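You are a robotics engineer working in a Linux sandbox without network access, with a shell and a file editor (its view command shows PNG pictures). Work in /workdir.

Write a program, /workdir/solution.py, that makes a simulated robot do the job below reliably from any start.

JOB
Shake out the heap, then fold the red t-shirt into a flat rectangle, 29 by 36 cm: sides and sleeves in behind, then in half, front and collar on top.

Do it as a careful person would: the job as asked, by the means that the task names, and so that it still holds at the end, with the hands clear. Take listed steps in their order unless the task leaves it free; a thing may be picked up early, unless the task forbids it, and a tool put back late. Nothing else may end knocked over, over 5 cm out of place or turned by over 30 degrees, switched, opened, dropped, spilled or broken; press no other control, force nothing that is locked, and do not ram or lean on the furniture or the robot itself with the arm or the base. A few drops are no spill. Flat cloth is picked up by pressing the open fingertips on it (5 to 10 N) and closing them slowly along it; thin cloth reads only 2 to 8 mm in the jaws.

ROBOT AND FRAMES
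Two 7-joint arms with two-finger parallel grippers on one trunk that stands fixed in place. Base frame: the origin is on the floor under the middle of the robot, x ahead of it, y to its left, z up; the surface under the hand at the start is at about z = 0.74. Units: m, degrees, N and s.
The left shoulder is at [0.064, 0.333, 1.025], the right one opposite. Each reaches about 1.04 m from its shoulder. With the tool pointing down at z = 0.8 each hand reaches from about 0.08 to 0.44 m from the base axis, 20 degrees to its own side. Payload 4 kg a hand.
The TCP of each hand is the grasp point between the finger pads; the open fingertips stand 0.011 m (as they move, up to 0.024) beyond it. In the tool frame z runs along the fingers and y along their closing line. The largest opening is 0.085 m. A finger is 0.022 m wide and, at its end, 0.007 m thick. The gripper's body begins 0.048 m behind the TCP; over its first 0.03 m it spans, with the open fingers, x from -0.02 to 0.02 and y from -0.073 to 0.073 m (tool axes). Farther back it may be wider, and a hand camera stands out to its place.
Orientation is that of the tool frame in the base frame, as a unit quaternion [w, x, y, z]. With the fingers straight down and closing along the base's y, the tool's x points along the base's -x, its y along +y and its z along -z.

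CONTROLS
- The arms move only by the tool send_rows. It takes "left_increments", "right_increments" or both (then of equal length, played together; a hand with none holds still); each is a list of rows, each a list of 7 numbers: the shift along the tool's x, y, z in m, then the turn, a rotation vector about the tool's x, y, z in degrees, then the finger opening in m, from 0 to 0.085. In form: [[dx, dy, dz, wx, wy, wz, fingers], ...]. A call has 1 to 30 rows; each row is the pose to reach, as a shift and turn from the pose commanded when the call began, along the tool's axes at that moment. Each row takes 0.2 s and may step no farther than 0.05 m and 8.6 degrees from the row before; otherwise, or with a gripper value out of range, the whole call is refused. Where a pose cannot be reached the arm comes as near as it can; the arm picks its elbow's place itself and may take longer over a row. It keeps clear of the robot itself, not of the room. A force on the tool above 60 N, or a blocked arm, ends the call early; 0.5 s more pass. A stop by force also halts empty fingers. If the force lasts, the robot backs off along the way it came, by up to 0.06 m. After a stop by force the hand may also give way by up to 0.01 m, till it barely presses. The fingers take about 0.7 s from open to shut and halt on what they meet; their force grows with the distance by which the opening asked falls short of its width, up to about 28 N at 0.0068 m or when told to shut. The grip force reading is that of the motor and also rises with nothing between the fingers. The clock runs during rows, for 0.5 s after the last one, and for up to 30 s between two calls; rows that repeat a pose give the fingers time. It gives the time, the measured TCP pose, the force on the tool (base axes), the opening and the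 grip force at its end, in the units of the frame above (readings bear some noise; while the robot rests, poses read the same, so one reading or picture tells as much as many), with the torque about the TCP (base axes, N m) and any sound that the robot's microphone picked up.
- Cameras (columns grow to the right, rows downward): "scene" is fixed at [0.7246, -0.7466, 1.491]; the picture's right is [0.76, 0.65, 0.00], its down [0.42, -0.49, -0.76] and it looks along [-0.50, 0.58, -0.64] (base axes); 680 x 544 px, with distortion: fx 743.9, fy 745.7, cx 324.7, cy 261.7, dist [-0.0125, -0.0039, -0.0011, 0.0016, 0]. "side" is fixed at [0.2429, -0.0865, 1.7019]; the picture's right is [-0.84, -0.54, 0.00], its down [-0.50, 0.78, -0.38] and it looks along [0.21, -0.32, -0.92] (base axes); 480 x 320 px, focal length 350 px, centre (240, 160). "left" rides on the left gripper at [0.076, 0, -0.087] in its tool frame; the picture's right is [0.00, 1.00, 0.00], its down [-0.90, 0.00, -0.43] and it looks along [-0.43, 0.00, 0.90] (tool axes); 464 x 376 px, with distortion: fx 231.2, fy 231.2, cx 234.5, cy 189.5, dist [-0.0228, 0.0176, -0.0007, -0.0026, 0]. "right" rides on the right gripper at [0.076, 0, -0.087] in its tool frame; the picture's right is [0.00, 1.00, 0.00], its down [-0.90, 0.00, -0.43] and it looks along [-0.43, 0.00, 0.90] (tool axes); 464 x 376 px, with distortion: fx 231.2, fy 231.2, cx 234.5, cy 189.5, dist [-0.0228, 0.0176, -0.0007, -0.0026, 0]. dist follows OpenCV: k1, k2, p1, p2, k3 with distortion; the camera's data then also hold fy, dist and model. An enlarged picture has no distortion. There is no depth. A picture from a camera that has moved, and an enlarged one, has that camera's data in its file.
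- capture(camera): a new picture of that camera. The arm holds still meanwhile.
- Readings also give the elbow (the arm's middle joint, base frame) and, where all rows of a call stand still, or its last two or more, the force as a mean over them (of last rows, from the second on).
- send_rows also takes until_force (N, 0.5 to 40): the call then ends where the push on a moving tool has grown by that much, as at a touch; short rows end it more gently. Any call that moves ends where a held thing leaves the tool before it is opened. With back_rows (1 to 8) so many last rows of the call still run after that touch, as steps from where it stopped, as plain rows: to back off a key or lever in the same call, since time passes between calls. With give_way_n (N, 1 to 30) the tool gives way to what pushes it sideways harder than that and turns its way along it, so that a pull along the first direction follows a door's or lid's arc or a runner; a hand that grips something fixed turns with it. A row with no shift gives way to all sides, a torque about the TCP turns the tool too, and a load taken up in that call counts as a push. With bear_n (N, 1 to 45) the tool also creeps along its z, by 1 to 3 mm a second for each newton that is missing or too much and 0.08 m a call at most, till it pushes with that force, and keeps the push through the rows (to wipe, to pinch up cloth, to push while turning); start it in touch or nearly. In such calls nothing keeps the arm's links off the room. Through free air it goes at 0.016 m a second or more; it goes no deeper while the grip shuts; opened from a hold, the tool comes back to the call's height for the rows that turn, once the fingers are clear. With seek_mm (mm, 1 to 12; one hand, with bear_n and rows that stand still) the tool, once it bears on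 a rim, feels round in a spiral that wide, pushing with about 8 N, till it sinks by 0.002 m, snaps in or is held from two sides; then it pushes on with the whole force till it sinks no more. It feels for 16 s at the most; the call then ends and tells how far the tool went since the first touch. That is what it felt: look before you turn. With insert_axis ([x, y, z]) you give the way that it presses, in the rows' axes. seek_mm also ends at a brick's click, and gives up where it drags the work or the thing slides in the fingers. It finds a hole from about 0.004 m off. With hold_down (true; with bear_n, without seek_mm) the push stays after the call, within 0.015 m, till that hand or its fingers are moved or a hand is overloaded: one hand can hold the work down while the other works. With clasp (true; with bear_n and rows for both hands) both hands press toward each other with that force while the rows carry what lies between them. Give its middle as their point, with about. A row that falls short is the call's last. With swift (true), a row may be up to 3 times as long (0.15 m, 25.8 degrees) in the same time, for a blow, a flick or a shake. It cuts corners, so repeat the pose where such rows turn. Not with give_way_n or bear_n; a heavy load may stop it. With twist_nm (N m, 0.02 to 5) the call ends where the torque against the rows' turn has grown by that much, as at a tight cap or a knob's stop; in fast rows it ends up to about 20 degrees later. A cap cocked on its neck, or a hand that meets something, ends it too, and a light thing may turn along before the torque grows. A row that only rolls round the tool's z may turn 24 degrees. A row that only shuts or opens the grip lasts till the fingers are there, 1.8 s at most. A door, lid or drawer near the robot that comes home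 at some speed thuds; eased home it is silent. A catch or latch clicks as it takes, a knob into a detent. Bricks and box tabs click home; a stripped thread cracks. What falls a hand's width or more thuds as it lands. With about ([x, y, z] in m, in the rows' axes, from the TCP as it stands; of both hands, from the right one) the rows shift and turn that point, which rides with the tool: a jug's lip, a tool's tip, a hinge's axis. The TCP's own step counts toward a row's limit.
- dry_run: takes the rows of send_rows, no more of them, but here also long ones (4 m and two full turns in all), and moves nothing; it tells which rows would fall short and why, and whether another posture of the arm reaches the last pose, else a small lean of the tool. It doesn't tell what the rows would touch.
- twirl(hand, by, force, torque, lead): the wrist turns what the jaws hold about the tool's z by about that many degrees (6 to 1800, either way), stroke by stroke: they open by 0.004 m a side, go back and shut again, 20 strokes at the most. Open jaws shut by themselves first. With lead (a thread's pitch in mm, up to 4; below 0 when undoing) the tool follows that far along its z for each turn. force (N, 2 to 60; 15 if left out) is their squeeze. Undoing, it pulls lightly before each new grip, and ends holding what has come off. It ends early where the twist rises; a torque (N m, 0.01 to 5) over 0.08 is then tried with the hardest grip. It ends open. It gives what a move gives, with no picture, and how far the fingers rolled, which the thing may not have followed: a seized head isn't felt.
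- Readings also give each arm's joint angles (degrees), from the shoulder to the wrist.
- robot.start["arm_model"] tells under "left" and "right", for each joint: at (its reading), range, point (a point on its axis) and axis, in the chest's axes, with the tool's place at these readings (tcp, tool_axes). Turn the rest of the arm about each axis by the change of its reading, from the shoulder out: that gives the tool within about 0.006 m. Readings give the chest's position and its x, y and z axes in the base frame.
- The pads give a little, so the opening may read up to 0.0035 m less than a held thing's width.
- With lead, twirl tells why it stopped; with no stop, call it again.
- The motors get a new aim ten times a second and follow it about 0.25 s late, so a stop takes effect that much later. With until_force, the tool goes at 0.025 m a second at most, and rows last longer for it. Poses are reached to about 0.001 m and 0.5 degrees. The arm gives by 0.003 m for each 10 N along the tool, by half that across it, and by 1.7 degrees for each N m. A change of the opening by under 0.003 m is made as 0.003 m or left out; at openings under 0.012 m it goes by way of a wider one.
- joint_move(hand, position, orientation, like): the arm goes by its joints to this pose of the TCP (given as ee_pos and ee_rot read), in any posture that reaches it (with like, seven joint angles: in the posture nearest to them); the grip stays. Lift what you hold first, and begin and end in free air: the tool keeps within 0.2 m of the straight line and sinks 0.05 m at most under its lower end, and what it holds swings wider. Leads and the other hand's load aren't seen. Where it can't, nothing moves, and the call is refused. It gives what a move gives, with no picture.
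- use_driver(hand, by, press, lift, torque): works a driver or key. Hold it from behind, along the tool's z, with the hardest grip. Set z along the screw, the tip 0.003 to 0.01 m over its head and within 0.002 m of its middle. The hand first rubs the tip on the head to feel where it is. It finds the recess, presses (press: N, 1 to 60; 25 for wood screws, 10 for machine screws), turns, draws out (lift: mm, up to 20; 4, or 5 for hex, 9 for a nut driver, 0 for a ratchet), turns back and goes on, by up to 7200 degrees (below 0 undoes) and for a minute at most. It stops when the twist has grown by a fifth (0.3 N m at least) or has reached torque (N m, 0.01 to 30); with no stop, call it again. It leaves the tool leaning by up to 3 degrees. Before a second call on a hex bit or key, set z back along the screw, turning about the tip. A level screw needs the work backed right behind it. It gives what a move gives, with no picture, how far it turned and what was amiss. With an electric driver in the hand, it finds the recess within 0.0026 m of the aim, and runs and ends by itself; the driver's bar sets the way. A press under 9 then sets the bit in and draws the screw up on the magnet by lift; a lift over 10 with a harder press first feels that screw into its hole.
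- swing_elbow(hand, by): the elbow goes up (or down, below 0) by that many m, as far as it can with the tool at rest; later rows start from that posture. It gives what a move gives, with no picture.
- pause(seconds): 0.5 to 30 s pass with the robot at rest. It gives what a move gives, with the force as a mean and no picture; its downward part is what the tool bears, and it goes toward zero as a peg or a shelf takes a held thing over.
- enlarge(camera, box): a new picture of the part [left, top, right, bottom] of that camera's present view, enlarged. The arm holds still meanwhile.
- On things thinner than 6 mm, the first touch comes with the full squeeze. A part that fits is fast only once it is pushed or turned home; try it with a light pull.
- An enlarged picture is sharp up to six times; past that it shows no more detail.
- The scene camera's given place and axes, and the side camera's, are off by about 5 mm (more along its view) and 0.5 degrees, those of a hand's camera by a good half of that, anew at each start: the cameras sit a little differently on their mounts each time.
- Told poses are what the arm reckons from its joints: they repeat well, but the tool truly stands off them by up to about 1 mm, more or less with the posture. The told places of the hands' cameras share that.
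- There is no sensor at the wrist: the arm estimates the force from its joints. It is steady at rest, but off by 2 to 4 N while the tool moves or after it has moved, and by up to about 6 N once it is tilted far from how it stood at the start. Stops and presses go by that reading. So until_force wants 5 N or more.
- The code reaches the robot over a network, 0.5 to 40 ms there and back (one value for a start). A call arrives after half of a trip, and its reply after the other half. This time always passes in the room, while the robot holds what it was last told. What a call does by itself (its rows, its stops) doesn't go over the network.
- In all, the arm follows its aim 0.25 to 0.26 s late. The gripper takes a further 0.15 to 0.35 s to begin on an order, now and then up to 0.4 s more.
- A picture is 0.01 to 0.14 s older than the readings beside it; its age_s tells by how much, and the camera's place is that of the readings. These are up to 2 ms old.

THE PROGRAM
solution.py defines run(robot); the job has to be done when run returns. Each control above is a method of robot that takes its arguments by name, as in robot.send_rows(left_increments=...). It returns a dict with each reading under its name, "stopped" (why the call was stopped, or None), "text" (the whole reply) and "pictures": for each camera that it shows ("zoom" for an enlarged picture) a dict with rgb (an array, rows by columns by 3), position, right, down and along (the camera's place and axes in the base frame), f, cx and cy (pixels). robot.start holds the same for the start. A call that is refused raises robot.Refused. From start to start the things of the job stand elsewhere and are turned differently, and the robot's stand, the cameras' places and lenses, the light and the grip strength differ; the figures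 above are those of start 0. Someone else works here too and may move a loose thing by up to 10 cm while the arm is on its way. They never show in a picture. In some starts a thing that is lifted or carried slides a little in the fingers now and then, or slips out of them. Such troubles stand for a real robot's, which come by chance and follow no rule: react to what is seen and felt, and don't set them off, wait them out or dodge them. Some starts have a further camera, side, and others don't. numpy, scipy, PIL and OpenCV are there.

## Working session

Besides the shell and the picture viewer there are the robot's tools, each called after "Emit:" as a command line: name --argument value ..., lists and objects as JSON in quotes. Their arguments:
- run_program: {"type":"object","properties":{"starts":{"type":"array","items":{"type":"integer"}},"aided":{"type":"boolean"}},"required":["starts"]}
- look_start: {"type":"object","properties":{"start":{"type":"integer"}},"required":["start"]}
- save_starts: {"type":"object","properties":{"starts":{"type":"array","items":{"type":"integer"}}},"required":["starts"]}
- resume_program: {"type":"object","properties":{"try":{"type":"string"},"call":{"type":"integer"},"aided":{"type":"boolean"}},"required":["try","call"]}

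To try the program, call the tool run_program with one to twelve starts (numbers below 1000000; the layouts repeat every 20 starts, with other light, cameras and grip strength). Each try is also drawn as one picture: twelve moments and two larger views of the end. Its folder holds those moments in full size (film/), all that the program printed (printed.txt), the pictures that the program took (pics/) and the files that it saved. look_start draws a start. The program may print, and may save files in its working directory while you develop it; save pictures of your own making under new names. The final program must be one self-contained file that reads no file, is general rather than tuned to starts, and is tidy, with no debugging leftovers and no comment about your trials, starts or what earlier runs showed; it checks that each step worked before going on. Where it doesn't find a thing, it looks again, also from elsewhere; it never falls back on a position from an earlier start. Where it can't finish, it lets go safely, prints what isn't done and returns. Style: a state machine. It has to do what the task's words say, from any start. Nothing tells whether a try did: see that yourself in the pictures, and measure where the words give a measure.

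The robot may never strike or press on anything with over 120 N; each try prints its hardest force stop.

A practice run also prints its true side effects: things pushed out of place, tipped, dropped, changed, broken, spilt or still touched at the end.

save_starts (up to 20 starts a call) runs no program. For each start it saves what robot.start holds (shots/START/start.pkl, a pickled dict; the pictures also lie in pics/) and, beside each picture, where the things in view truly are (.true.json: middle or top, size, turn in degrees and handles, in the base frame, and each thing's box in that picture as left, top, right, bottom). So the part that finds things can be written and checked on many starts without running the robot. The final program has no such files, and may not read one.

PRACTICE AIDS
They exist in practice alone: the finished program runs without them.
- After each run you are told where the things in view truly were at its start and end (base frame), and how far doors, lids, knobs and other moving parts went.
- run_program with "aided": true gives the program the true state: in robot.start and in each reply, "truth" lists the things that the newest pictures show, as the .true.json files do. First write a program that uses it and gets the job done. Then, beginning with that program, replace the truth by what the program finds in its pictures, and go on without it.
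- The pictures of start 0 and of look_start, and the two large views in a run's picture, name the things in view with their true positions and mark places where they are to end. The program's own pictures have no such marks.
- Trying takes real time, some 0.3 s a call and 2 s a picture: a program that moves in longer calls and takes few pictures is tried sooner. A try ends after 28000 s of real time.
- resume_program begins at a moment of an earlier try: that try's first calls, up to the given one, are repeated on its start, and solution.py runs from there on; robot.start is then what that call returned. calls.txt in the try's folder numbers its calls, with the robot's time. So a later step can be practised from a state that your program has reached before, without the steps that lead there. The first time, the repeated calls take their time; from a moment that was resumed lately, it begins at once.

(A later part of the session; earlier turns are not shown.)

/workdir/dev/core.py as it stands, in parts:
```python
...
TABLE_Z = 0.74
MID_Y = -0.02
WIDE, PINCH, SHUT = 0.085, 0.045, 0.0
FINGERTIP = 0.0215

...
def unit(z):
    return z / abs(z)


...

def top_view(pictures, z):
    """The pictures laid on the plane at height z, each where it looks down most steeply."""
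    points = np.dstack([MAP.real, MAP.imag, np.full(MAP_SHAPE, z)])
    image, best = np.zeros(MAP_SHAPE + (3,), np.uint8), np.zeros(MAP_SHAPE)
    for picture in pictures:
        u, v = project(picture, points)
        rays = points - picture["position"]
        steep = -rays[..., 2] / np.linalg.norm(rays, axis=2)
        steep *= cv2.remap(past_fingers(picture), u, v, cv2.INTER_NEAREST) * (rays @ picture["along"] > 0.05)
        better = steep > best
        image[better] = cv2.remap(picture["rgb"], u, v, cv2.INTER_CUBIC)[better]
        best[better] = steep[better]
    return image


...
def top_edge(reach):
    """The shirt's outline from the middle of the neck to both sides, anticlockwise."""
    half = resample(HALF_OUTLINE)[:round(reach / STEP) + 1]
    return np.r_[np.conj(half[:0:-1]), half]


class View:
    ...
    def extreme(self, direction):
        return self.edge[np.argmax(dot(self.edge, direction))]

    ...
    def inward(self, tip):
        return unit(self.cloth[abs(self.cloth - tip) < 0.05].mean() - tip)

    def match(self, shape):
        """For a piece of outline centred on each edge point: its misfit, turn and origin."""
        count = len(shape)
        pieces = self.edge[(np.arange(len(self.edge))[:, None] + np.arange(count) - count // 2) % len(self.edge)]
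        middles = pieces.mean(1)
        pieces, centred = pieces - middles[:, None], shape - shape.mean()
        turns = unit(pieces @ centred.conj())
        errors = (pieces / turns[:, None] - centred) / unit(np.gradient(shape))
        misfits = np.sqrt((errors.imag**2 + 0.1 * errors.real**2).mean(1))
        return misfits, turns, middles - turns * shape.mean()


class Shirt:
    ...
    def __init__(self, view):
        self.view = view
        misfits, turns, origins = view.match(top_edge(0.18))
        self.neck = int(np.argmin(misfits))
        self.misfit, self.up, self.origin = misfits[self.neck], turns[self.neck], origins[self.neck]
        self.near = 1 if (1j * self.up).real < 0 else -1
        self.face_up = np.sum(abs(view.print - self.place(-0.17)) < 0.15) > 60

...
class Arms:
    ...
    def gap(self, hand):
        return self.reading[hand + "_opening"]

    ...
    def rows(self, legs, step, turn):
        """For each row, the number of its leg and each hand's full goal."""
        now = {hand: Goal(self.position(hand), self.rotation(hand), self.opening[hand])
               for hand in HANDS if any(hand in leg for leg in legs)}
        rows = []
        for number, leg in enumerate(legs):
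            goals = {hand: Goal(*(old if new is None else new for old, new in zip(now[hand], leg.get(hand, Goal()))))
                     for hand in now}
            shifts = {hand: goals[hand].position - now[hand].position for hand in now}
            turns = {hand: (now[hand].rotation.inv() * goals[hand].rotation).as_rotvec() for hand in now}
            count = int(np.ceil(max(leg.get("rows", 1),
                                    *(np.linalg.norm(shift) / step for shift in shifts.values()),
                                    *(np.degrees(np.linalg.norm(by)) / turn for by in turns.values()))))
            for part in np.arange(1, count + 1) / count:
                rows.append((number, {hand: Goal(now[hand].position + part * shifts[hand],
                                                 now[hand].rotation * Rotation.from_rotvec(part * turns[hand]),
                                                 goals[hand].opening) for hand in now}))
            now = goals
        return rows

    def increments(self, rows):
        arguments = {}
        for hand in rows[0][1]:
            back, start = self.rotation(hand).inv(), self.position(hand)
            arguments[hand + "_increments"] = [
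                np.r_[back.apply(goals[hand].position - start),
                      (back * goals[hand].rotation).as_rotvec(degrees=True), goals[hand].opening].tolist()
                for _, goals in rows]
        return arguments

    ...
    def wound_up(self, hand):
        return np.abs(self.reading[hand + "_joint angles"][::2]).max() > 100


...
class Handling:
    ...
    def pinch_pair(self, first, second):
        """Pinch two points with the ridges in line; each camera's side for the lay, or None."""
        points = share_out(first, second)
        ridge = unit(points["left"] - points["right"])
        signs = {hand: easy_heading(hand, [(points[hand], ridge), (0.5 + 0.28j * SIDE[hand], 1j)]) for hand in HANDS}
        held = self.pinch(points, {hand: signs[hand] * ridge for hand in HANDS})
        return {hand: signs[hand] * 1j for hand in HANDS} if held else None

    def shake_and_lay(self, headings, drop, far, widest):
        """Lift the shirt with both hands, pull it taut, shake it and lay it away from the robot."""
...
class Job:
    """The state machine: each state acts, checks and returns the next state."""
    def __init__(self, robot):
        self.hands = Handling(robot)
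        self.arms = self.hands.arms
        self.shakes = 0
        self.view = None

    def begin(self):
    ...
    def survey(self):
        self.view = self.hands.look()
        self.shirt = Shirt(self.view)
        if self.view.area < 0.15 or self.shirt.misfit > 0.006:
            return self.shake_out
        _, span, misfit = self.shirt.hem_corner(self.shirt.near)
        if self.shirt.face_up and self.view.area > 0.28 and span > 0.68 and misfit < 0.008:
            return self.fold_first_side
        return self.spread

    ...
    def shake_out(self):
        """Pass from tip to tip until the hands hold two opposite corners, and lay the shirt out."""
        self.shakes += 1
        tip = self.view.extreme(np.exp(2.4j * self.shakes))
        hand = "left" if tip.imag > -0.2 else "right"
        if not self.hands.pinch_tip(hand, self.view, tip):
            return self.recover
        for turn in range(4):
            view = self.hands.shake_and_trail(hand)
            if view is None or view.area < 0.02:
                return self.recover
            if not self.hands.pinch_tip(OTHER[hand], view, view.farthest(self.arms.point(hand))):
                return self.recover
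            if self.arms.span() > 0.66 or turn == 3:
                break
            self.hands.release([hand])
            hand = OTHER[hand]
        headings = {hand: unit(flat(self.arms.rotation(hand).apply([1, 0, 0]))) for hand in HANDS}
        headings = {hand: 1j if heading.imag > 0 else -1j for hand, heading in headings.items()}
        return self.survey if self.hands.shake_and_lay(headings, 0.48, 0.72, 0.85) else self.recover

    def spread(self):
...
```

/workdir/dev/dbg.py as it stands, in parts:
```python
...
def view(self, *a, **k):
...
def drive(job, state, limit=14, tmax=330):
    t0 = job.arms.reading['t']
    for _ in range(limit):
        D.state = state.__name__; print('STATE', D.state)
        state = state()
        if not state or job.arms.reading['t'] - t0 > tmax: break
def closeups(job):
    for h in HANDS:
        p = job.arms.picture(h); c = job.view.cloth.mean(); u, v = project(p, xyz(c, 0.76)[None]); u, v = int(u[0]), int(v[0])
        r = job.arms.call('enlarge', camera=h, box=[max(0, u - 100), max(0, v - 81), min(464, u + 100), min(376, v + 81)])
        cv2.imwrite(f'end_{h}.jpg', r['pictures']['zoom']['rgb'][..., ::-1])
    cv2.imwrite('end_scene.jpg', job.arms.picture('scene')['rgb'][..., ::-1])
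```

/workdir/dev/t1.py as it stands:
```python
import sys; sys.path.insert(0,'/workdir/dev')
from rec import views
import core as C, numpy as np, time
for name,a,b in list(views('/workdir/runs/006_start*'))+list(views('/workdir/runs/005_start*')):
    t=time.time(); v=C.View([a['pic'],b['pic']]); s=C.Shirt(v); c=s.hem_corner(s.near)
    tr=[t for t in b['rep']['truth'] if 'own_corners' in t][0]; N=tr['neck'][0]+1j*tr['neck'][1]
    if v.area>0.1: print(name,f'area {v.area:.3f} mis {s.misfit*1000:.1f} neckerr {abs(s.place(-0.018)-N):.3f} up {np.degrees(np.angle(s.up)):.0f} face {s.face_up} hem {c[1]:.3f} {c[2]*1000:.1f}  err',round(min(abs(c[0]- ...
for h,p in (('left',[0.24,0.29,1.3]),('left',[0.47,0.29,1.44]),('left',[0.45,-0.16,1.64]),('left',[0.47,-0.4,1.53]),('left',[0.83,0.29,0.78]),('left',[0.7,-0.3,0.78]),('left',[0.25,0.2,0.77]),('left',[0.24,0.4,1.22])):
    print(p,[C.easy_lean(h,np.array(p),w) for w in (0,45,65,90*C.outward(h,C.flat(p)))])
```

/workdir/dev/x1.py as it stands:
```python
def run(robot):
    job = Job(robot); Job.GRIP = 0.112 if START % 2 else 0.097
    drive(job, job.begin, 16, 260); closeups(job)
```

```bash
cd /workdir; python3 - <<'E'
s=open('dev/core.py').read()
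s=s.replace('''    def match(self, shape):
        """For a piece of outline centred on each edge point: its misfit, turn and origin."""''','''    def match(self, shape, give=0.0):
        """For a piece of outline centred on each edge point: its misfit, turn and origin.

        The share give of any gentle bending is not counted as misfit.
        """''')
s=s.replace("""        errors = (pieces / turns[:, None] - centred) / unit(np.gradient(shape))
        misfits = np.sqrt((errors.imag**2 + 0.1 * errors.real**2).mean(1))
""","""        errors = ((pieces / turns[:, None] - centred) / unit(np.gradient(shape))).imag
        bends = np.linalg.qr(np.vander(np.linspace(-1, 1, count), 4))[0]
        misfits = np.sqrt(((errors - give * errors @ bends @ bends.T) ** 2).mean(1))
""")
s=s.replace("view.match(top_edge(0.18))","view.match(top_edge(0.18), give=0.75)")
s=s.replace("""        if self.view.area < 0.15 or self.shirt.misfit > 0.006:
            return self.shake_out
""","""        if self.view.area < 0.15:
            return self.shake_out
        if self.shirt.misfit > 0.0031:
            return self.open_halves if self.halved else self.shake_out
        self.halved = False
""")
s=s.replace("""        return self.survey if self.hands.shake_and_lay(headings, 0.48, 0.72, 0.85) else self.recover
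""","""        self.halved = self.hands.shake_and_lay(headings, 0.48, 0.72, 0.85)
        return self.survey if self.halved else self.recover

    def open_halves(self):
        \"\"\"Open a shirt doubled from corner to corner by its free tip and the closer of these.\"\"\"
        view, self.halved = self.view, False
        tip = view.extreme(-1)
        corner = min((view.extreme(0.5 + 0.87j * side) for side in (1, -1)), key=lambda end: abs(end - tip))
        headings = self.hands.pinch_pair(*(point + 0.022 * view.inward(point) for point in (tip, corner)))
        return self.survey if headings and self.hands.shake_and_lay(headings, 0.62, 0.85, 0.75) else self.recover
""")
s=s.replace("        self.view = None\n","        self.halved = False\n        self.view = self.shirt = None\n")
open('dev/core.py','w').write(s)
E
python3 dev/t1.py | head -14; cat dev/core.py dev/dbg.py dev/x1.py > solution.py
cat > dev/fake.py <<'E'
# kinematics-free stand-in robot: replays saved pictures, checks row limits
import sys,pickle,glob,numpy as np,importlib.util
from scipy.spatial.transform import Rotation as Rot
class Fake:
    class Refused(Exception): pass
    def __init__(s,pics):
        s.start=pickle.load(open('/workdir/shots/1/start.pkl','rb')); s.st={k:v for k,v in s.start.items() if k!='pictures'}; s.pics=pics; s.i=0; s.log=[]
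    def rep(s,**k): return {**s.st,'stopped':None,'text':'',**k}
    def send_rows(s,swift=False,**a):
        for h in('left','right'):
            r=a.get(h+'_increments')
            if not r: continue
            r=np.array(r); assert len(r)<=30 and np.isfinite(r).all(); k=3 if swift else 1
            assert np.linalg.norm(np.diff(np.r_[np.zeros((1,3)),r[:,:3]],axis=0),axis=1).max()<=0.05*k
            Q=Rot.from_rotvec(np.r_[np.zeros((1,3)),r[:,3:6]],degrees=True); assert np.degrees((Q[:-1].inv()*Q[1:]).magnitude()).max()<=8.6*k
            R=Rot.from_quat(np.roll(s.st[h+'_ee_rot'],-1)); s.st[h+'_ee_pos']=(np.array(s.st[h+'_ee_pos'])+R.apply(r[-1,:3])).tolist()
            s.st[h+'_ee_rot']=np.roll((R*Q[-1]).as_quat(),1).tolist(); s.st[h+'_opening']=max(r[-1,6],0.004); n=len(r)
        s.st['t']=round(s.st['t']+0.2*n+0.5,1)
        return s.rep()
    def dry_run(s,**a): return {'stopped':None,'text':'every row is in reach'}
    def joint_move(s,hand,position,orientation,like=None):
        s.st[hand+'_ee_pos']=position; s.st[hand+'_ee_rot']=orientation; s.st[hand+'_joint angles']=like or [0]*7; return s.rep()
    def capture(s,camera):
        p=s.pics[min(s.i,len(s.pics)-1)]; s.i+=1; return s.rep(pictures={camera:p})
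    def enlarge(s,camera,box): return s.rep(pictures={'zoom':s.pics[-1]})
    def pause(s,seconds): return s.rep()
def load():
    sp=importlib.util.spec_from_file_location('sol','/workdir/solution.py'); m=importlib.util.module_from_spec(sp); sp.loader.exec_module(m); return m
def pics(run,ns): return [pickle.load(open(glob.glob(f'/workdir/runs/{run}/snap_{n:03d}_*.pkl')[0],'rb'))['pic'] for n in ns]
E
mkdir -p /tmp/f && cd /tmp/f && python3 - <<'E' | cut -c1-170
import sys; sys.path.insert(0,'/workdir/dev')
from fake import *
m=load(); r=Fake(pics('006_start0',[1,2,3,6,7,13,14,13,14,13,14,13,14])); j=m.Job(r)
m.drive(j,j.begin,5); m.drive(j,j.survey,1); m.drive(j,j.fold_first_side,4); m.closeups(j)
E
```

```text
006_start0 laid area 0.182 mis 1.7 neckerr 0.002 up 137 face True hem 0.748 14.9  err 0.014 0.09
006_start0 laid2 area 0.303 mis 1.3 neckerr 0.004 up 100 face False hem 0.680 2.8  err 0.008 0.08
006_start1 laid area 0.203 mis 3.8 neckerr 0.010 up 138 face False hem 0.696 9.1  err 0.009 0.08
006_start1 laid2 area 0.262 mis 1.2 neckerr 0.006 up 102 face True hem 0.598 9.8  err 0.054 0.09
006_start2 laid area 0.213 mis 2.8 neckerr 0.008 up 138 face False hem 0.724 10.9  err 0.006 0.08
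006_start2 laid2 area 0.292 mis 1.3 neckerr 0.002 up 104 face True hem 0.641 9.3  err 0.005 0.09
006_start2 laid3 area 0.229 mis 4.5 neckerr 0.525 up -110 face False hem 0.437 23.4  err 0.1 0.08
006_start3 laid area 0.170 mis 2.4 neckerr 0.009 up 131 face False hem 0.758 11.9  err 0.013 0.08
006_start3 laid2 area 0.247 mis 1.4 neckerr 0.007 up 106 face True hem 0.593 2.8  err 0.044 0.09
006_start4 laid area 0.201 mis 0.8 neckerr 0.005 up -143 face False hem 0.727 7.9  err 0.051 0.08
006_start4 laid2 area 0.248 mis 1.3 neckerr 0.009 up -109 face True hem 0.553 4.0  err 0.01 0.09
006_start5 laid area 0.203 mis 1.9 neckerr 0.013 up -140 face False hem 0.719 14.2  err 0.015 0.08
006_start5 laid2 area 0.261 mis 1.4 neckerr 0.016 up -96 face True hem 0.547 15.2  err 0.104 0.09
006_start5 laid3 area 0.260 mis 1.4 neckerr 0.017 up -97 face True hem 0.547 15.3  err 0.103 0.08
STATE begin
#1 begin/j0 0.0s r0 t0.0 |l [0.36 0.14 1.38] F[0,0,0] o85.3 q[0,-5,-25,55,12,104,-22]
#2 begin/j0 0.0s r0 t0.0 |r [ 0.36 -0.18  1.38] F[0,0,0] o85.3 q[0,-5,-25,55,12,104,-22]
STATE survey
#3 look/s2 0.9s r0 t0.9 |l [0.36 0.14 1.38] F[0,0,0] o85.0 q[0,-5,-25,55,12,104,-22] |r [ 0.36 -0.18  1.38] F[0,0,0] o85.0 q[0,-5,-25,55,12,104,-22]
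   VIEW 1 call 5 area 0.040 rect [0.228 0.229] fill 0.76 collar 7.0 up -56 face False hem 0.000 7.6
STATE shake_out
#6 pinch/s10 2.5s r0 t3.4 |l [ 0.365 -0.188  0.77 ] F[0,0,0] o45.0 q[0,-5,-25,55,12,104,-22] |r [ 0.25 -0.68  1.2 ] F[0,0,0] o85.0 q[0,-5,-25,55,12,104,-22]
#7 pinch/s4 1.3s r0 t4.7 |l [ 0.365 -0.188  0.77 ] F[0,0,0] o4.0 q[0,-5,-25,55,12,104,-22]
#8 shake_and_trail/s10 2.5s r0 t7.2 |l [ 0.45 -0.16  1.64] F[0,0,0] o4.0 q[0,-5,-25,55,12,104,-22] |r [ 0.25 -0.68  1.2 ] F[0,0,0] o85.0 q[0,-5,-25,55,12,104,-22]
#9 shake/s6 1.7s r0 t8.9 |l [ 0.45 -0.16  1.64] F[0,0,0] o4.0 q[0,-5,-25,55,12,104,-22]
#10 shake_and_trail/s17 3.9s r0 t12.8 |l [0.47 0.43 0.8 ] F[0,0,0] o4.0 q[0,-5,-25,55,12,104,-22] |r [ 0.33 -0.25  1.3 ] F[0,0,0] o85.0 q[0,-5,-25,55,12,104,-22]
   VIEW 2 call 11 area 0.099 rect [0.193 0.707] fill 0.72 collar 4.2 up 173 face False hem 0.000 10.1
#12 pinch/s8 2.1s r0 t14.9 |r [ 0.401 -0.244  0.77 ] F[0,0,0] o45.0 q[0,-5,-25,55,12,104,-22]
#13 pinch/s4 1.3s r0 t16.2 |r [ 0.401 -0.244  0.77 ] F[0,0,0] o4.0 q[0,-5,-25,55,12,104,-22]
#14 shake_and_lay/s10 2.5s r0 t18.7 |l [0.47  0.309 1.34 ] F[0,0,0] o4.0 q[0,-5,-25,55,12,104,-22] |r [ 0.47  -0.349  1.34 ] F[0,0,0] o4.0 q[0,-5,-25,55,12,104,-22]
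#15 shake_and_lay/s3 1.1s r0 t19.8 |l [0.47  0.405 1.34 ] F[0,0,0] o4.0 q[0,-5,-25,55,12,104,-22] |r [ 0.47  -0.445  1.34 ] F[0,0,0] o4.0 q[0,-5,-25,55,12,104,-22]
#16 shake_and_lay/s1 0.7s r0 t20.5 |l [0.47  0.397 1.34 ] F[0,0,0] o4.0 q[0,-5,-25,55,12,104,-22] |r [ 0.47  -0.438  1.34 ] F[0,0,0] o4.0 q[0,-5,-25,55,12,104,-22]
#17 shake/s6 1.7s r0 t22.2 |l [0.47  0.397 1.34 ] F[0,0,0] o4.0 q[0,-5,-25,55,12,104,-22] |r [ 0.47  -0.438  1.34 ] F[0,0,0] o4.0 q[0,-5,-25,55,12,104,-22]
#18 shake_and_lay/s14 3.3s r0 t25.5 |l [0.72  0.397 0.78 ] F[0,0,0] o4.0 q[0,-5,-25,55,12,104,-22] |r [ 0.72  -0.438  0.78 ] F[0,0,0] o4.0 q[0,-5,-25,55,12,104,-22]
#19 release/s1 0.7s r0 t26.2 |l [0.72  0.397 0.78 ] F[0,0,0] o35.0 q[0,-5,-25,55,12,104,-22] |r [ 0.72  -0.438  0.78 ] F[0,0,0] o35.0 q[0,-5,-25,55,12,104,-22]
#20 release/s4 1.3s r0 t27.5 |l [0.72  0.397 0.87 ] F[0,0,0] o35.0 q[0,-5,-25,55,12,104,-22] |r [ 0.72  -0.438  0.87 ] F[0,0,0] o35.0 q[0,-5,-25,55,12,104,-22]
STATE survey
#21 look/s9 2.3s r0 t29.8 |l [0.36 0.14 1.38] F[0,0,0] o85.0 q[0,-5,-25,55,12,104,-22] |r [ 0.36 -0.18  1.38] F[0,0,0] o85.0 q[0,-5,-25,55,12,104,-22]
   VIEW 3 call 23 area 0.182 rect [0.414 0.795] fill 0.55 collar 1.7 up 137 face True hem 0.748 14.9
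STATE spread
#24 pinch/s11 2.7s r0 t32.5 |l [0.473 0.03  0.77 ] F[0,0,0] o45.0 q[0,-5,-25,55,12,104,-22] |r [ 0.8   -0.388  0.77 ] F[0,0,0] o45.0 q[0,-5,-25,55,12,104,-22]
#25 pinch/s4 1.3s r0 t33.8 |l [0.473 0.03  0.77 ] F[0,0,0] o4.0 q[0,-5,-25,55,12,104,-22] |r [ 0.8   -0.388  0.77 ] F[0,0,0] o4.0 q[0,-5,-25,55,12,104,-22]
#26 shake_and_lay/s11 2.7s r0 t36.5 |l [0.47  0.235 1.44 ] F[0,0,0] o4.0 q[0,-5,-25,55,12,104,-22] |r [ 0.47  -0.275  1.44 ] F[0,0,0] o4.0 q[0,-5,-25,55,12,104,-22]
#27 shake_and_lay/s2 0.9s r0 t37.4 |l [0.47 0.32 1.44] F[0,0,0] o4.0 q[0,-5,-25,55,12,104,-22] |r [ 0.47 -0.36  1.44] F[0,0,0] o4.0 q[0,-5,-25,55,12,104,-22]
#28 shake_and_lay/s1 0.7s r0 t38.1 |l [0.47  0.313 1.44 ] F[0,0,0] o4.0 q[0,-5,-25,55,12,104,-22] |r [ 0.47  -0.353  1.44 ] F[0,0,0] o4.0 q[0,-5,-25,55,12,104,-22]
#29 shake/s6 1.7s r0 t39.8 |l [0.47  0.313 1.44 ] F[0,0,0] o4.0 q[0,-5,-25,55,12,104,-22] |r [ 0.47  -0.353  1.44 ] F[0,0,0] o4.0 q[0,-5,-25,55,12,104,-22]
#30 shake_and_lay/s15 3.5s r0 t43.3 |l [0.83  0.313 0.78 ] F[0,0,0] o4.0 q[0,-5,-25,55,12,104,-22] |r [ 0.83  -0.353  0.78 ] F[0,0,0] o4.0 q[0,-5,-25,55,12,104,-22]
#31 release/s1 0.7s r0 t44.0 |l [0.83  0.313 0.78 ] F[0,0,0] o35.0 q[0,-5,-25,55,12,104,-22] |r [ 0.83  -0.353  0.78 ] F[0,0,0] o35.0 q[0,-5,-25,55,12,104,-22]
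#32 release/s4 1.3s r0 t45.3 |l [0.83  0.313 0.87 ] F[0,0,0] o35.0 q[0,-5,-25,55,12,104,-22] |r [ 0.83  -0.353  0.87 ] F[0,0,0] o35.0 q[0,-5,-25,55,12,104,-22]
STATE survey
#33 look/s9 2.3s r0 t47.6 |l [0.36 0.14 1.38] F[0,0,0] o85.0 q[0,-5,-25,55,12,104,-22] |r [ 0.36 -0.18  1.38] F[0,0,0] o85.0 q[0,-5,-25,55,12,104,-22]
   VIEW 4 call 35 area 0.303 rect [0.646 0.671] fill 0.70 collar 1.3 up 100 face False hem 0.680 2.8
STATE fold_first_side
#36 pinch/s10 2.5s r0 t50.1 |l [0.455 0.239 0.77 ] F[0,0,0] o45.0 q[0,-5,-25,55,12,104,-22] |r [ 0.58  -0.296  0.77 ] F[0,0,0] o45.0 q[0,-5,-25,55,12,104,-22]
#37 pinch/s4 1.3s r0 t51.4 |l [0.455 0.239 0.77 ] F[0,0,0] o4.0 q[0,-5,-25,55,12,104,-22] |r [ 0.58  -0.296  0.77 ] F[0,0,0] o4.0 q[0,-5,-25,55,12,104,-22]
#38 shake_and_lay/s9 2.3s r0 t53.7 |l [0.47  0.245 1.37 ] F[0,0,0] o4.0 q[0,-5,-25,55,12,104,-22] |r [ 0.47  -0.285  1.37 ] F[0,0,0] o4.0 q[0,-5,-25,55,12,104,-22]
#39 shake_and_lay/s2 0.9s r0 t54.6 |l [0.47 0.32 1.37] F[0,0,0] o4.0 q[0,-5,-25,55,12,104,-22] |r [ 0.47 -0.36  1.37] F[0,0,0] o4.0 q[0,-5,-25,55,12,104,-22]
#40 shake_and_lay/s1 0.7s r0 t55.3 |l [0.47  0.313 1.37 ] F[0,0,0] o4.0 q[0,-5,-25,55,12,104,-22] |r [ 0.47  -0.353  1.37 ] F[0,0,0] o4.0 q[0,-5,-25,55,12,104,-22]
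#41 shake/s6 1.7s r0 t57.0 |l [0.47  0.313 1.37 ] F[0,0,0] o4.0 q[0,-5,-25,55,12,104,-22] |r [ 0.47  -0.353  1.37 ] F[0,0,0] o4.0 q[0,-5,-25,55,12,104,-22]
#42 shake_and_lay/s13 3.1s r0 t60.1 |l [0.75  0.313 0.78 ] F[0,0,0] o4.0 q[0,-5,-25,55,12,104,-22] |r [ 0.75  -0.353  0.78 ] F[0,0,0] o4.0 q[0,-5,-25,55,12,104,-22]
#43 release/s1 0.7s r0 t60.8 |l [0.75  0.313 0.78 ] F[0,0,0] o35.0 q[0,-5,-25,55,12,104,-22] |r [ 0.75  -0.353  0.78 ] F[0,0,0] o35.0 q[0,-5,-25,55,12,104,-22]
#44 release/s4 1.3s r0 t62.1 |l [0.75  0.313 0.87 ] F[0,0,0] o35.0 q[0,-5,-25,55,12,104,-22] |r [ 0.75  -0.353  0.87 ] F[0,0,0] o35.0 q[0,-5,-25,55,12,104,-22]
STATE fold_second_side
#45 look/s9 2.3s r0 t64.4 |l [0.36 0.14 1.38] F[0,0,0] o85.0 q[0,-5,-25,55,12,104,-22] |r [ 0.36 -0.18  1.38] F[0,0,0] o85.0 q[0,-5,-25,55,12,104,-22]
   VIEW 5 call 47 area 0.303 rect [0.646 0.671] fill 0.70 collar 1.3 up 100 face False hem 0.680 2.8
#48 pinch/s9 2.3s r0 t66.7 |l [0.285 0.102 0.77 ] F[0,0,0] o45.0 q[0,-5,-25,55,12,104,-22] |r [ 0.526 -0.312  0.77 ] F[0,0,0] o45.0 q[0,-5,-25,55,12,104,-22]
#49 pinch/s4 1.3s r0 t68.0 |l [0.285 0.102 0.77 ] F[0,0,0] o4.0 q[0,-5,-25,55,12,104,-22] |r [ 0.526 -0.312  0.77 ] F[0,0,0] o4.0 q[0,-5,-25,55,12,104,-22]
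#50 fold/s22 4.9s r0 t72.9 |l [0.906 0.101 0.782] F[0,0,0] o4.0 q[0,-5,-25,55,12,104,-22] |r [ 0.665 -0.313  0.782] F[0,0,0] o4.0 q[0,-5,-25,55,12,104,-22]
#51 release/s1 0.7s r0 t73.6 |l [0.906 0.101 0.782] F[0,0,0] o35.0 q[0,-5,-25,55,12,104,-22] |r [ 0.665 -0.313  0.782] F[0,0,0] o35.0 q[0,-5,-25,55,12,104,-22]
#52 release/s5 1.5s r0 t75.1 |l [0.958 0.101 0.872] F[0,0,0] o35.0 q[0,-5,-25,55,12,104,-22] |r [ 0.717 -0.313  0.872] F[0,0,0] o35.0 q[0,-5,-25,55,12,104,-22]
STATE fold_in_half
#53 look/s10 2.5s r0 t77.6 |l [0.36 0.14 1.38] F[0,0,0] o85.0 q[0,-5,-25,55,12,104,-22] |r [ 0.36 -0.18  1.38] F[0,0,0] o85.0 q[0,-5,-25,55,12,104,-22]
   VIEW 6 call 55 area 0.303 rect [0.646 0.671] fill 0.70 collar 1.3 up 100 face False hem 0.680 2.8
#56 pinch/s9 2.3s r0 t79.9 |l [0.3  0.07 0.77] F[0,0,0] o45.0 q[0,-5,-25,55,12,104,-22] |r [ 0.465 -0.142  0.77 ] F[0,0,0] o45.0 q[0,-5,-25,55,12,104,-22]
#57 pinch/s4 1.3s r0 t81.2 |l [0.3  0.07 0.77] F[0,0,0] o4.0 q[0,-5,-25,55,12,104,-22] |r [ 0.465 -0.142  0.77 ] F[0,0,0] o4.0 q[0,-5,-25,55,12,104,-22]
#58 fold/s24 5.3s r0 t86.5 |l [0.965 0.134 0.791] F[0,0,0] o4.0 q[0,-5,-25,55,12,104,-22] |r [ 0.849 -0.103  0.791] F[0,0,0] o4.0 q[0,-5,-25,55,12,104,-22]
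#59 release/s1 0.7s r0 t87.2 |l [0.965 0.134 0.791] F[0,0,0] o35.0 q[0,-5,-25,55,12,104,-22] |r [ 0.849 -0.103  0.791] F[0,0,0] o35.0 q[0,-5,-25,55,12,104,-22]
#60 release/s5 1.5s r0 t88.7 |l [1.017 0.139 0.881] F[0,0,0] o35.0 q[0,-5,-25,55,12,104,-22] |r [ 0.9   -0.098  0.881] F[0,0,0] o35.0 q[0,-5,-25,55,12,104,-22]
STATE inspect
#61 look/s11 2.7s r0 t91.4 |l [0.36 0.14 1.38] F[0,0,0] o85.0 q[0,-5,-25,55,12,104,-22] |r [ 0.36 -0.18  1.38] F[0,0,0] o85.0 q[0,-5,-25,55,12,104,-22]
   VIEW 7 call 63 area 0.303 rect [0.646 0.671] fill 0.70 collar 1.3 up 100 face False hem 0.680 2.8Traceback (most recent call last):
  File "<stdin>", line 4, in <module>
  File "/workdir/solution.py", line 717, in closeups
    r = job.arms.call('enlarge', camera=h, box=[max(0, u - 100), max(0, v - 81), min(464, u + 100), min(376, v + 81)])
  File "/workdir/solution.py", line 669, in call
    who = [f.f_code.co_name for f in (sys._getframe(2), sys._getframe(3))]
                                                        ~~~~~~~~~~~~~^^^
ValueError: call stack is not deep enough
```

```bash
cd /workdir; sed -i 's/who = \[f.f_code.co_name for f in (sys._getframe(2), sys._getframe(3))\]/who = [sys._getframe(2).f_code.co_name]/' dev/dbg.py
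python3 - <<'E'
s=open('dev/core.py').read()
s=s.replace("""            shifts = {hand: goals[hand].position - now""","""            goals = {hand: goal._replace(position=np.clip(goal.position, *WORKSPACE)) for hand, goal in goals.items()}
            shifts = {hand: goals[hand].position - now""")
s=s.replace("MID_Y = -0.02\n","MID_Y = -0.02\nWORKSPACE = [0.2, -0.85, TABLE_Z + 0.015], [0.94, 0.75, 1.7]\n")
open('dev/core.py','w').write(s)
E
cat dev/core.py dev/dbg.py dev/x1.py > solution.py; cd /tmp/f && python3 - <<'E' | tail -3| cut -c1-170
import sys; sys.path.insert(0,'/workdir/dev')
from fake import *
m=load(); r=Fake(pics('006_start0',[1,2,3,6,7,13,14,13,14,13,14,13,14])); j=m.Job(r)
m.drive(j,j.begin,5); m.drive(j,j.survey,1); m.drive(j,j.fold_first_side,4); m.closeups(j)
E
```

```text
STATE inspect
#61 look/s10 2.5s r0 t91.2 |l [0.36 0.14 1.38] F[0,0,0] o85.0 q[0,-5,-25,55,12,104,-22] |r [ 0.36 -0.18  1.38] F[0,0,0] o85.0 q[0,-5,-25,55,12,104,-22]
   VIEW 7 call 63 area 0.303 rect [0.646 0.671] fill 0.70 collar 1.3 up 100 face False hem 0.680 2.8
```

Emit:
run_program --starts '[0,1,2,3,4,5]' --aided true

```text
start 0: the program ran to its end; ended at 289 s after 111 calls; force stops 0; side effects: none; picture: runs/008_start0/film.png
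truly, at the start (base frame, m): red work t-shirt middle [0.445, -0.25, 0.782], its own corners (two of the hem, then the upper outer ends) [[0.333, -0.259, 0.743], [0.462, -0.227, 0.741], [0.352, -0.373, 0.741], [0.373, -0.188, 0.741]], the middle of its top edge [0.571, -0.281, 0.743], 13% lying open
truly, at the end (base frame, m): red work t-shirt middle [0.596, -0.064, 0.746], its own corners (two of the hem, then the upper outer ends) [[0.456, 0.024, 0.745], [0.753, 0.296, 0.741], [0.333, 0.129, 0.741], [0.725, -0.45, 0.75]], the middle of its top edge [0.437, -0.237, 0.742], 58% lying open

start 1: the program crashed; ended at 274 s after 104 calls; force stops 1, the hardest at 60 N; side effects: none; picture: runs/008_start1/film.png
truly, at the start (base frame, m): red work t-shirt middle [0.454, -0.166, 0.79], its own corners (two of the hem, then the upper outer ends) [[0.363, -0.125, 0.742], [0.395, -0.145, 0.742], [0.36, -0.254, 0.76], [0.372, -0.211, 0.743]], the middle of its top edge [0.511, -0.165, 0.829], 11% lying open
truly, at the end (base frame, m): red work t-shirt middle [0.632, 0.132, 0.755], its own corners (two of the hem, then the upper outer ends) [[0.558, 0.27, 0.758], [0.699, 0.288, 0.747], [0.657, 0.162, 0.745], [0.516, 0.108, 0.751]], the middle of its top edge [0.671, 0.256, 0.759], 27% lying open
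Traceback (most recent call last):
  File "solution.py", line 724, in run
    drive(job, job.begin, 16, 260); closeups(job)
                                    ~~~~~~~~^^^^^
  File "solution.py", line 719, in closeups
    r = job.arms.call('enlarge', camera=h, box=[max(0, u - 100), max(0, v - 81), min(464, u + 100), min(376, v + 81)])
  File "solution.py", line 669, in call
    try: r = _call(self, control, **a)
             ~~~~~^^^^^^^^^^^^^^^^^^^^
  File "solution.py", line 249, in call
    reply = getattr(self.robot, control)(**arguments)
Refused: 733 is not a number from 0 to 464

start 2: the program crashed; ended at 264 s after 106 calls; force stops 1, the hardest at 60 N; side effects: none; picture: runs/008_start2/film.png
truly, at the start (base frame, m): red work t-shirt middle [0.445, -0.15, 0.782], its own corners (two of the hem, then the upper outer ends) [[0.333, -0.159, 0.743], [0.462, -0.127, 0.741], [0.352, -0.274, 0.741], [0.373, -0.088, 0.741]], the middle of its top edge [0.57, -0.181, 0.743], 13% lying open
truly, at the end (base frame, m): red work t-shirt middle [0.637, 0.019, 0.746], its own corners (two of the hem, then the upper outer ends) [[0.47, -0.316, 0.742], [0.821, -0.331, 0.745], [0.703, 0.206, 0.75], [0.358, 0.154, 0.741]], the middle of its top edge [0.669, 0.307, 0.742], 80% lying open
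Traceback (most recent call last):
  File "solution.py", line 724, in run
    drive(job, job.begin, 16, 260); closeups(job)
                                    ~~~~~~~~^^^^^
  File "solution.py", line 719, in closeups
    r = job.arms.call('enlarge', camera=h, box=[max(0, u - 100), max(0, v - 81), min(464, u + 100), min(376, v + 81)])
  File "solution.py", line 669, in call
    try: r = _call(self, control, **a)
             ~~~~~^^^^^^^^^^^^^^^^^^^^
  File "solution.py", line 249, in call
    reply = getattr(self.robot, control)(**arguments)
Refused: 894 is not a number from 0 to 464

start 3: the program ran to its end; ended at 287 s after 108 calls; force stops 0; side effects: none; picture: runs/008_start3/film.png
truly, at the start (base frame, m): red work t-shirt middle [0.454, -0.166, 0.79], its own corners (two of the hem, then the upper outer ends) [[0.363, -0.124, 0.742], [0.395, -0.145, 0.742], [0.36, -0.253, 0.76], [0.372, -0.211, 0.743]], the middle of its top edge [0.511, -0.164, 0.829], 11% lying open
truly, at the end (base frame, m): red work t-shirt middle [0.624, 0.025, 0.749], its own corners (two of the hem, then the upper outer ends) [[0.701, -0.409, 0.742], [0.426, -0.138, 0.743], [0.625, 0.347, 0.749], [0.391, 0.002, 0.745]], the middle of its top edge [0.641, 0.283, 0.742], 51% lying open

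start 4: the program crashed; ended at 313 s after 116 calls; force stops 0; side effects: none; picture: runs/008_start4/film.png
truly, at the start (base frame, m): red work t-shirt middle [0.465, -0.19, 0.782], its own corners (two of the hem, then the upper outer ends) [[0.577, -0.181, 0.743], [0.448, -0.213, 0.741], [0.558, -0.066, 0.741], [0.537, -0.252, 0.741]], the middle of its top edge [0.34, -0.159, 0.743], 13% lying open
truly, at the end (base frame, m): red work t-shirt middle [0.636, 0.062, 0.748], its own corners (two of the hem, then the upper outer ends) [[0.458, -0.111, 0.751], [0.748, -0.338, 0.742], [0.397, -0.001, 0.742], [0.651, 0.394, 0.75]], the middle of its top edge [0.622, 0.297, 0.747], 55% lying open
Traceback (most recent call last):
  File "solution.py", line 724, in run
    drive(job, job.begin, 16, 260); closeups(job)
                                    ~~~~~~~~^^^^^
  File "solution.py", line 719, in closeups
    r = job.arms.call('enlarge', camera=h, box=[max(0, u - 100), max(0, v - 81), min(464, u + 100), min(376, v + 81)])
  File "solution.py", line 669, in call
    try: r = _call(self, control, **a)
             ~~~~~^^^^^^^^^^^^^^^^^^^^
  File "solution.py", line 249, in call
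    reply = getattr(self.robot, control)(**arguments)
Refused: -264 is not a number from 0 to 464

start 5: the program crashed; ended at 265 s after 100 calls; force stops 0; side effects: none; picture: runs/008_start5/film.png
truly, at the start (base frame, m): red work t-shirt middle [0.456, -0.174, 0.79], its own corners (two of the hem, then the upper outer ends) [[0.547, -0.215, 0.742], [0.515, -0.195, 0.742], [0.55, -0.086, 0.76], [0.538, -0.129, 0.743]], the middle of its top edge [0.399, -0.175, 0.829], 12% lying open
truly, at the end (base frame, m): red work t-shirt middle [0.64, -0.041, 0.746], its own corners (two of the hem, then the upper outer ends) [[0.417, -0.298, 0.743], [0.704, -0.246, 0.777], [0.695, 0.122, 0.749], [0.355, 0.094, 0.741]], the middle of its top edge [0.677, 0.248, 0.742], 69% lying open
Traceback (most recent call last):
  File "solution.py", line 724, in run
    drive(job, job.begin, 16, 260); closeups(job)
                                    ~~~~~~~~^^^^^
  File "solution.py", line 719, in closeups
    r = job.arms.call('enlarge', camera=h, box=[max(0, u - 100), max(0, v - 81), min(464, u + 100), min(376, v + 81)])
  File "solution.py", line 669, in call
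    try: r = _call(self, control, **a)
             ~~~~~^^^^^^^^^^^^^^^^^^^^
  File "solution.py", line 249, in call
    reply = getattr(self.robot, control)(**arguments)
Refused: 674 is not a number from 0 to 464
```

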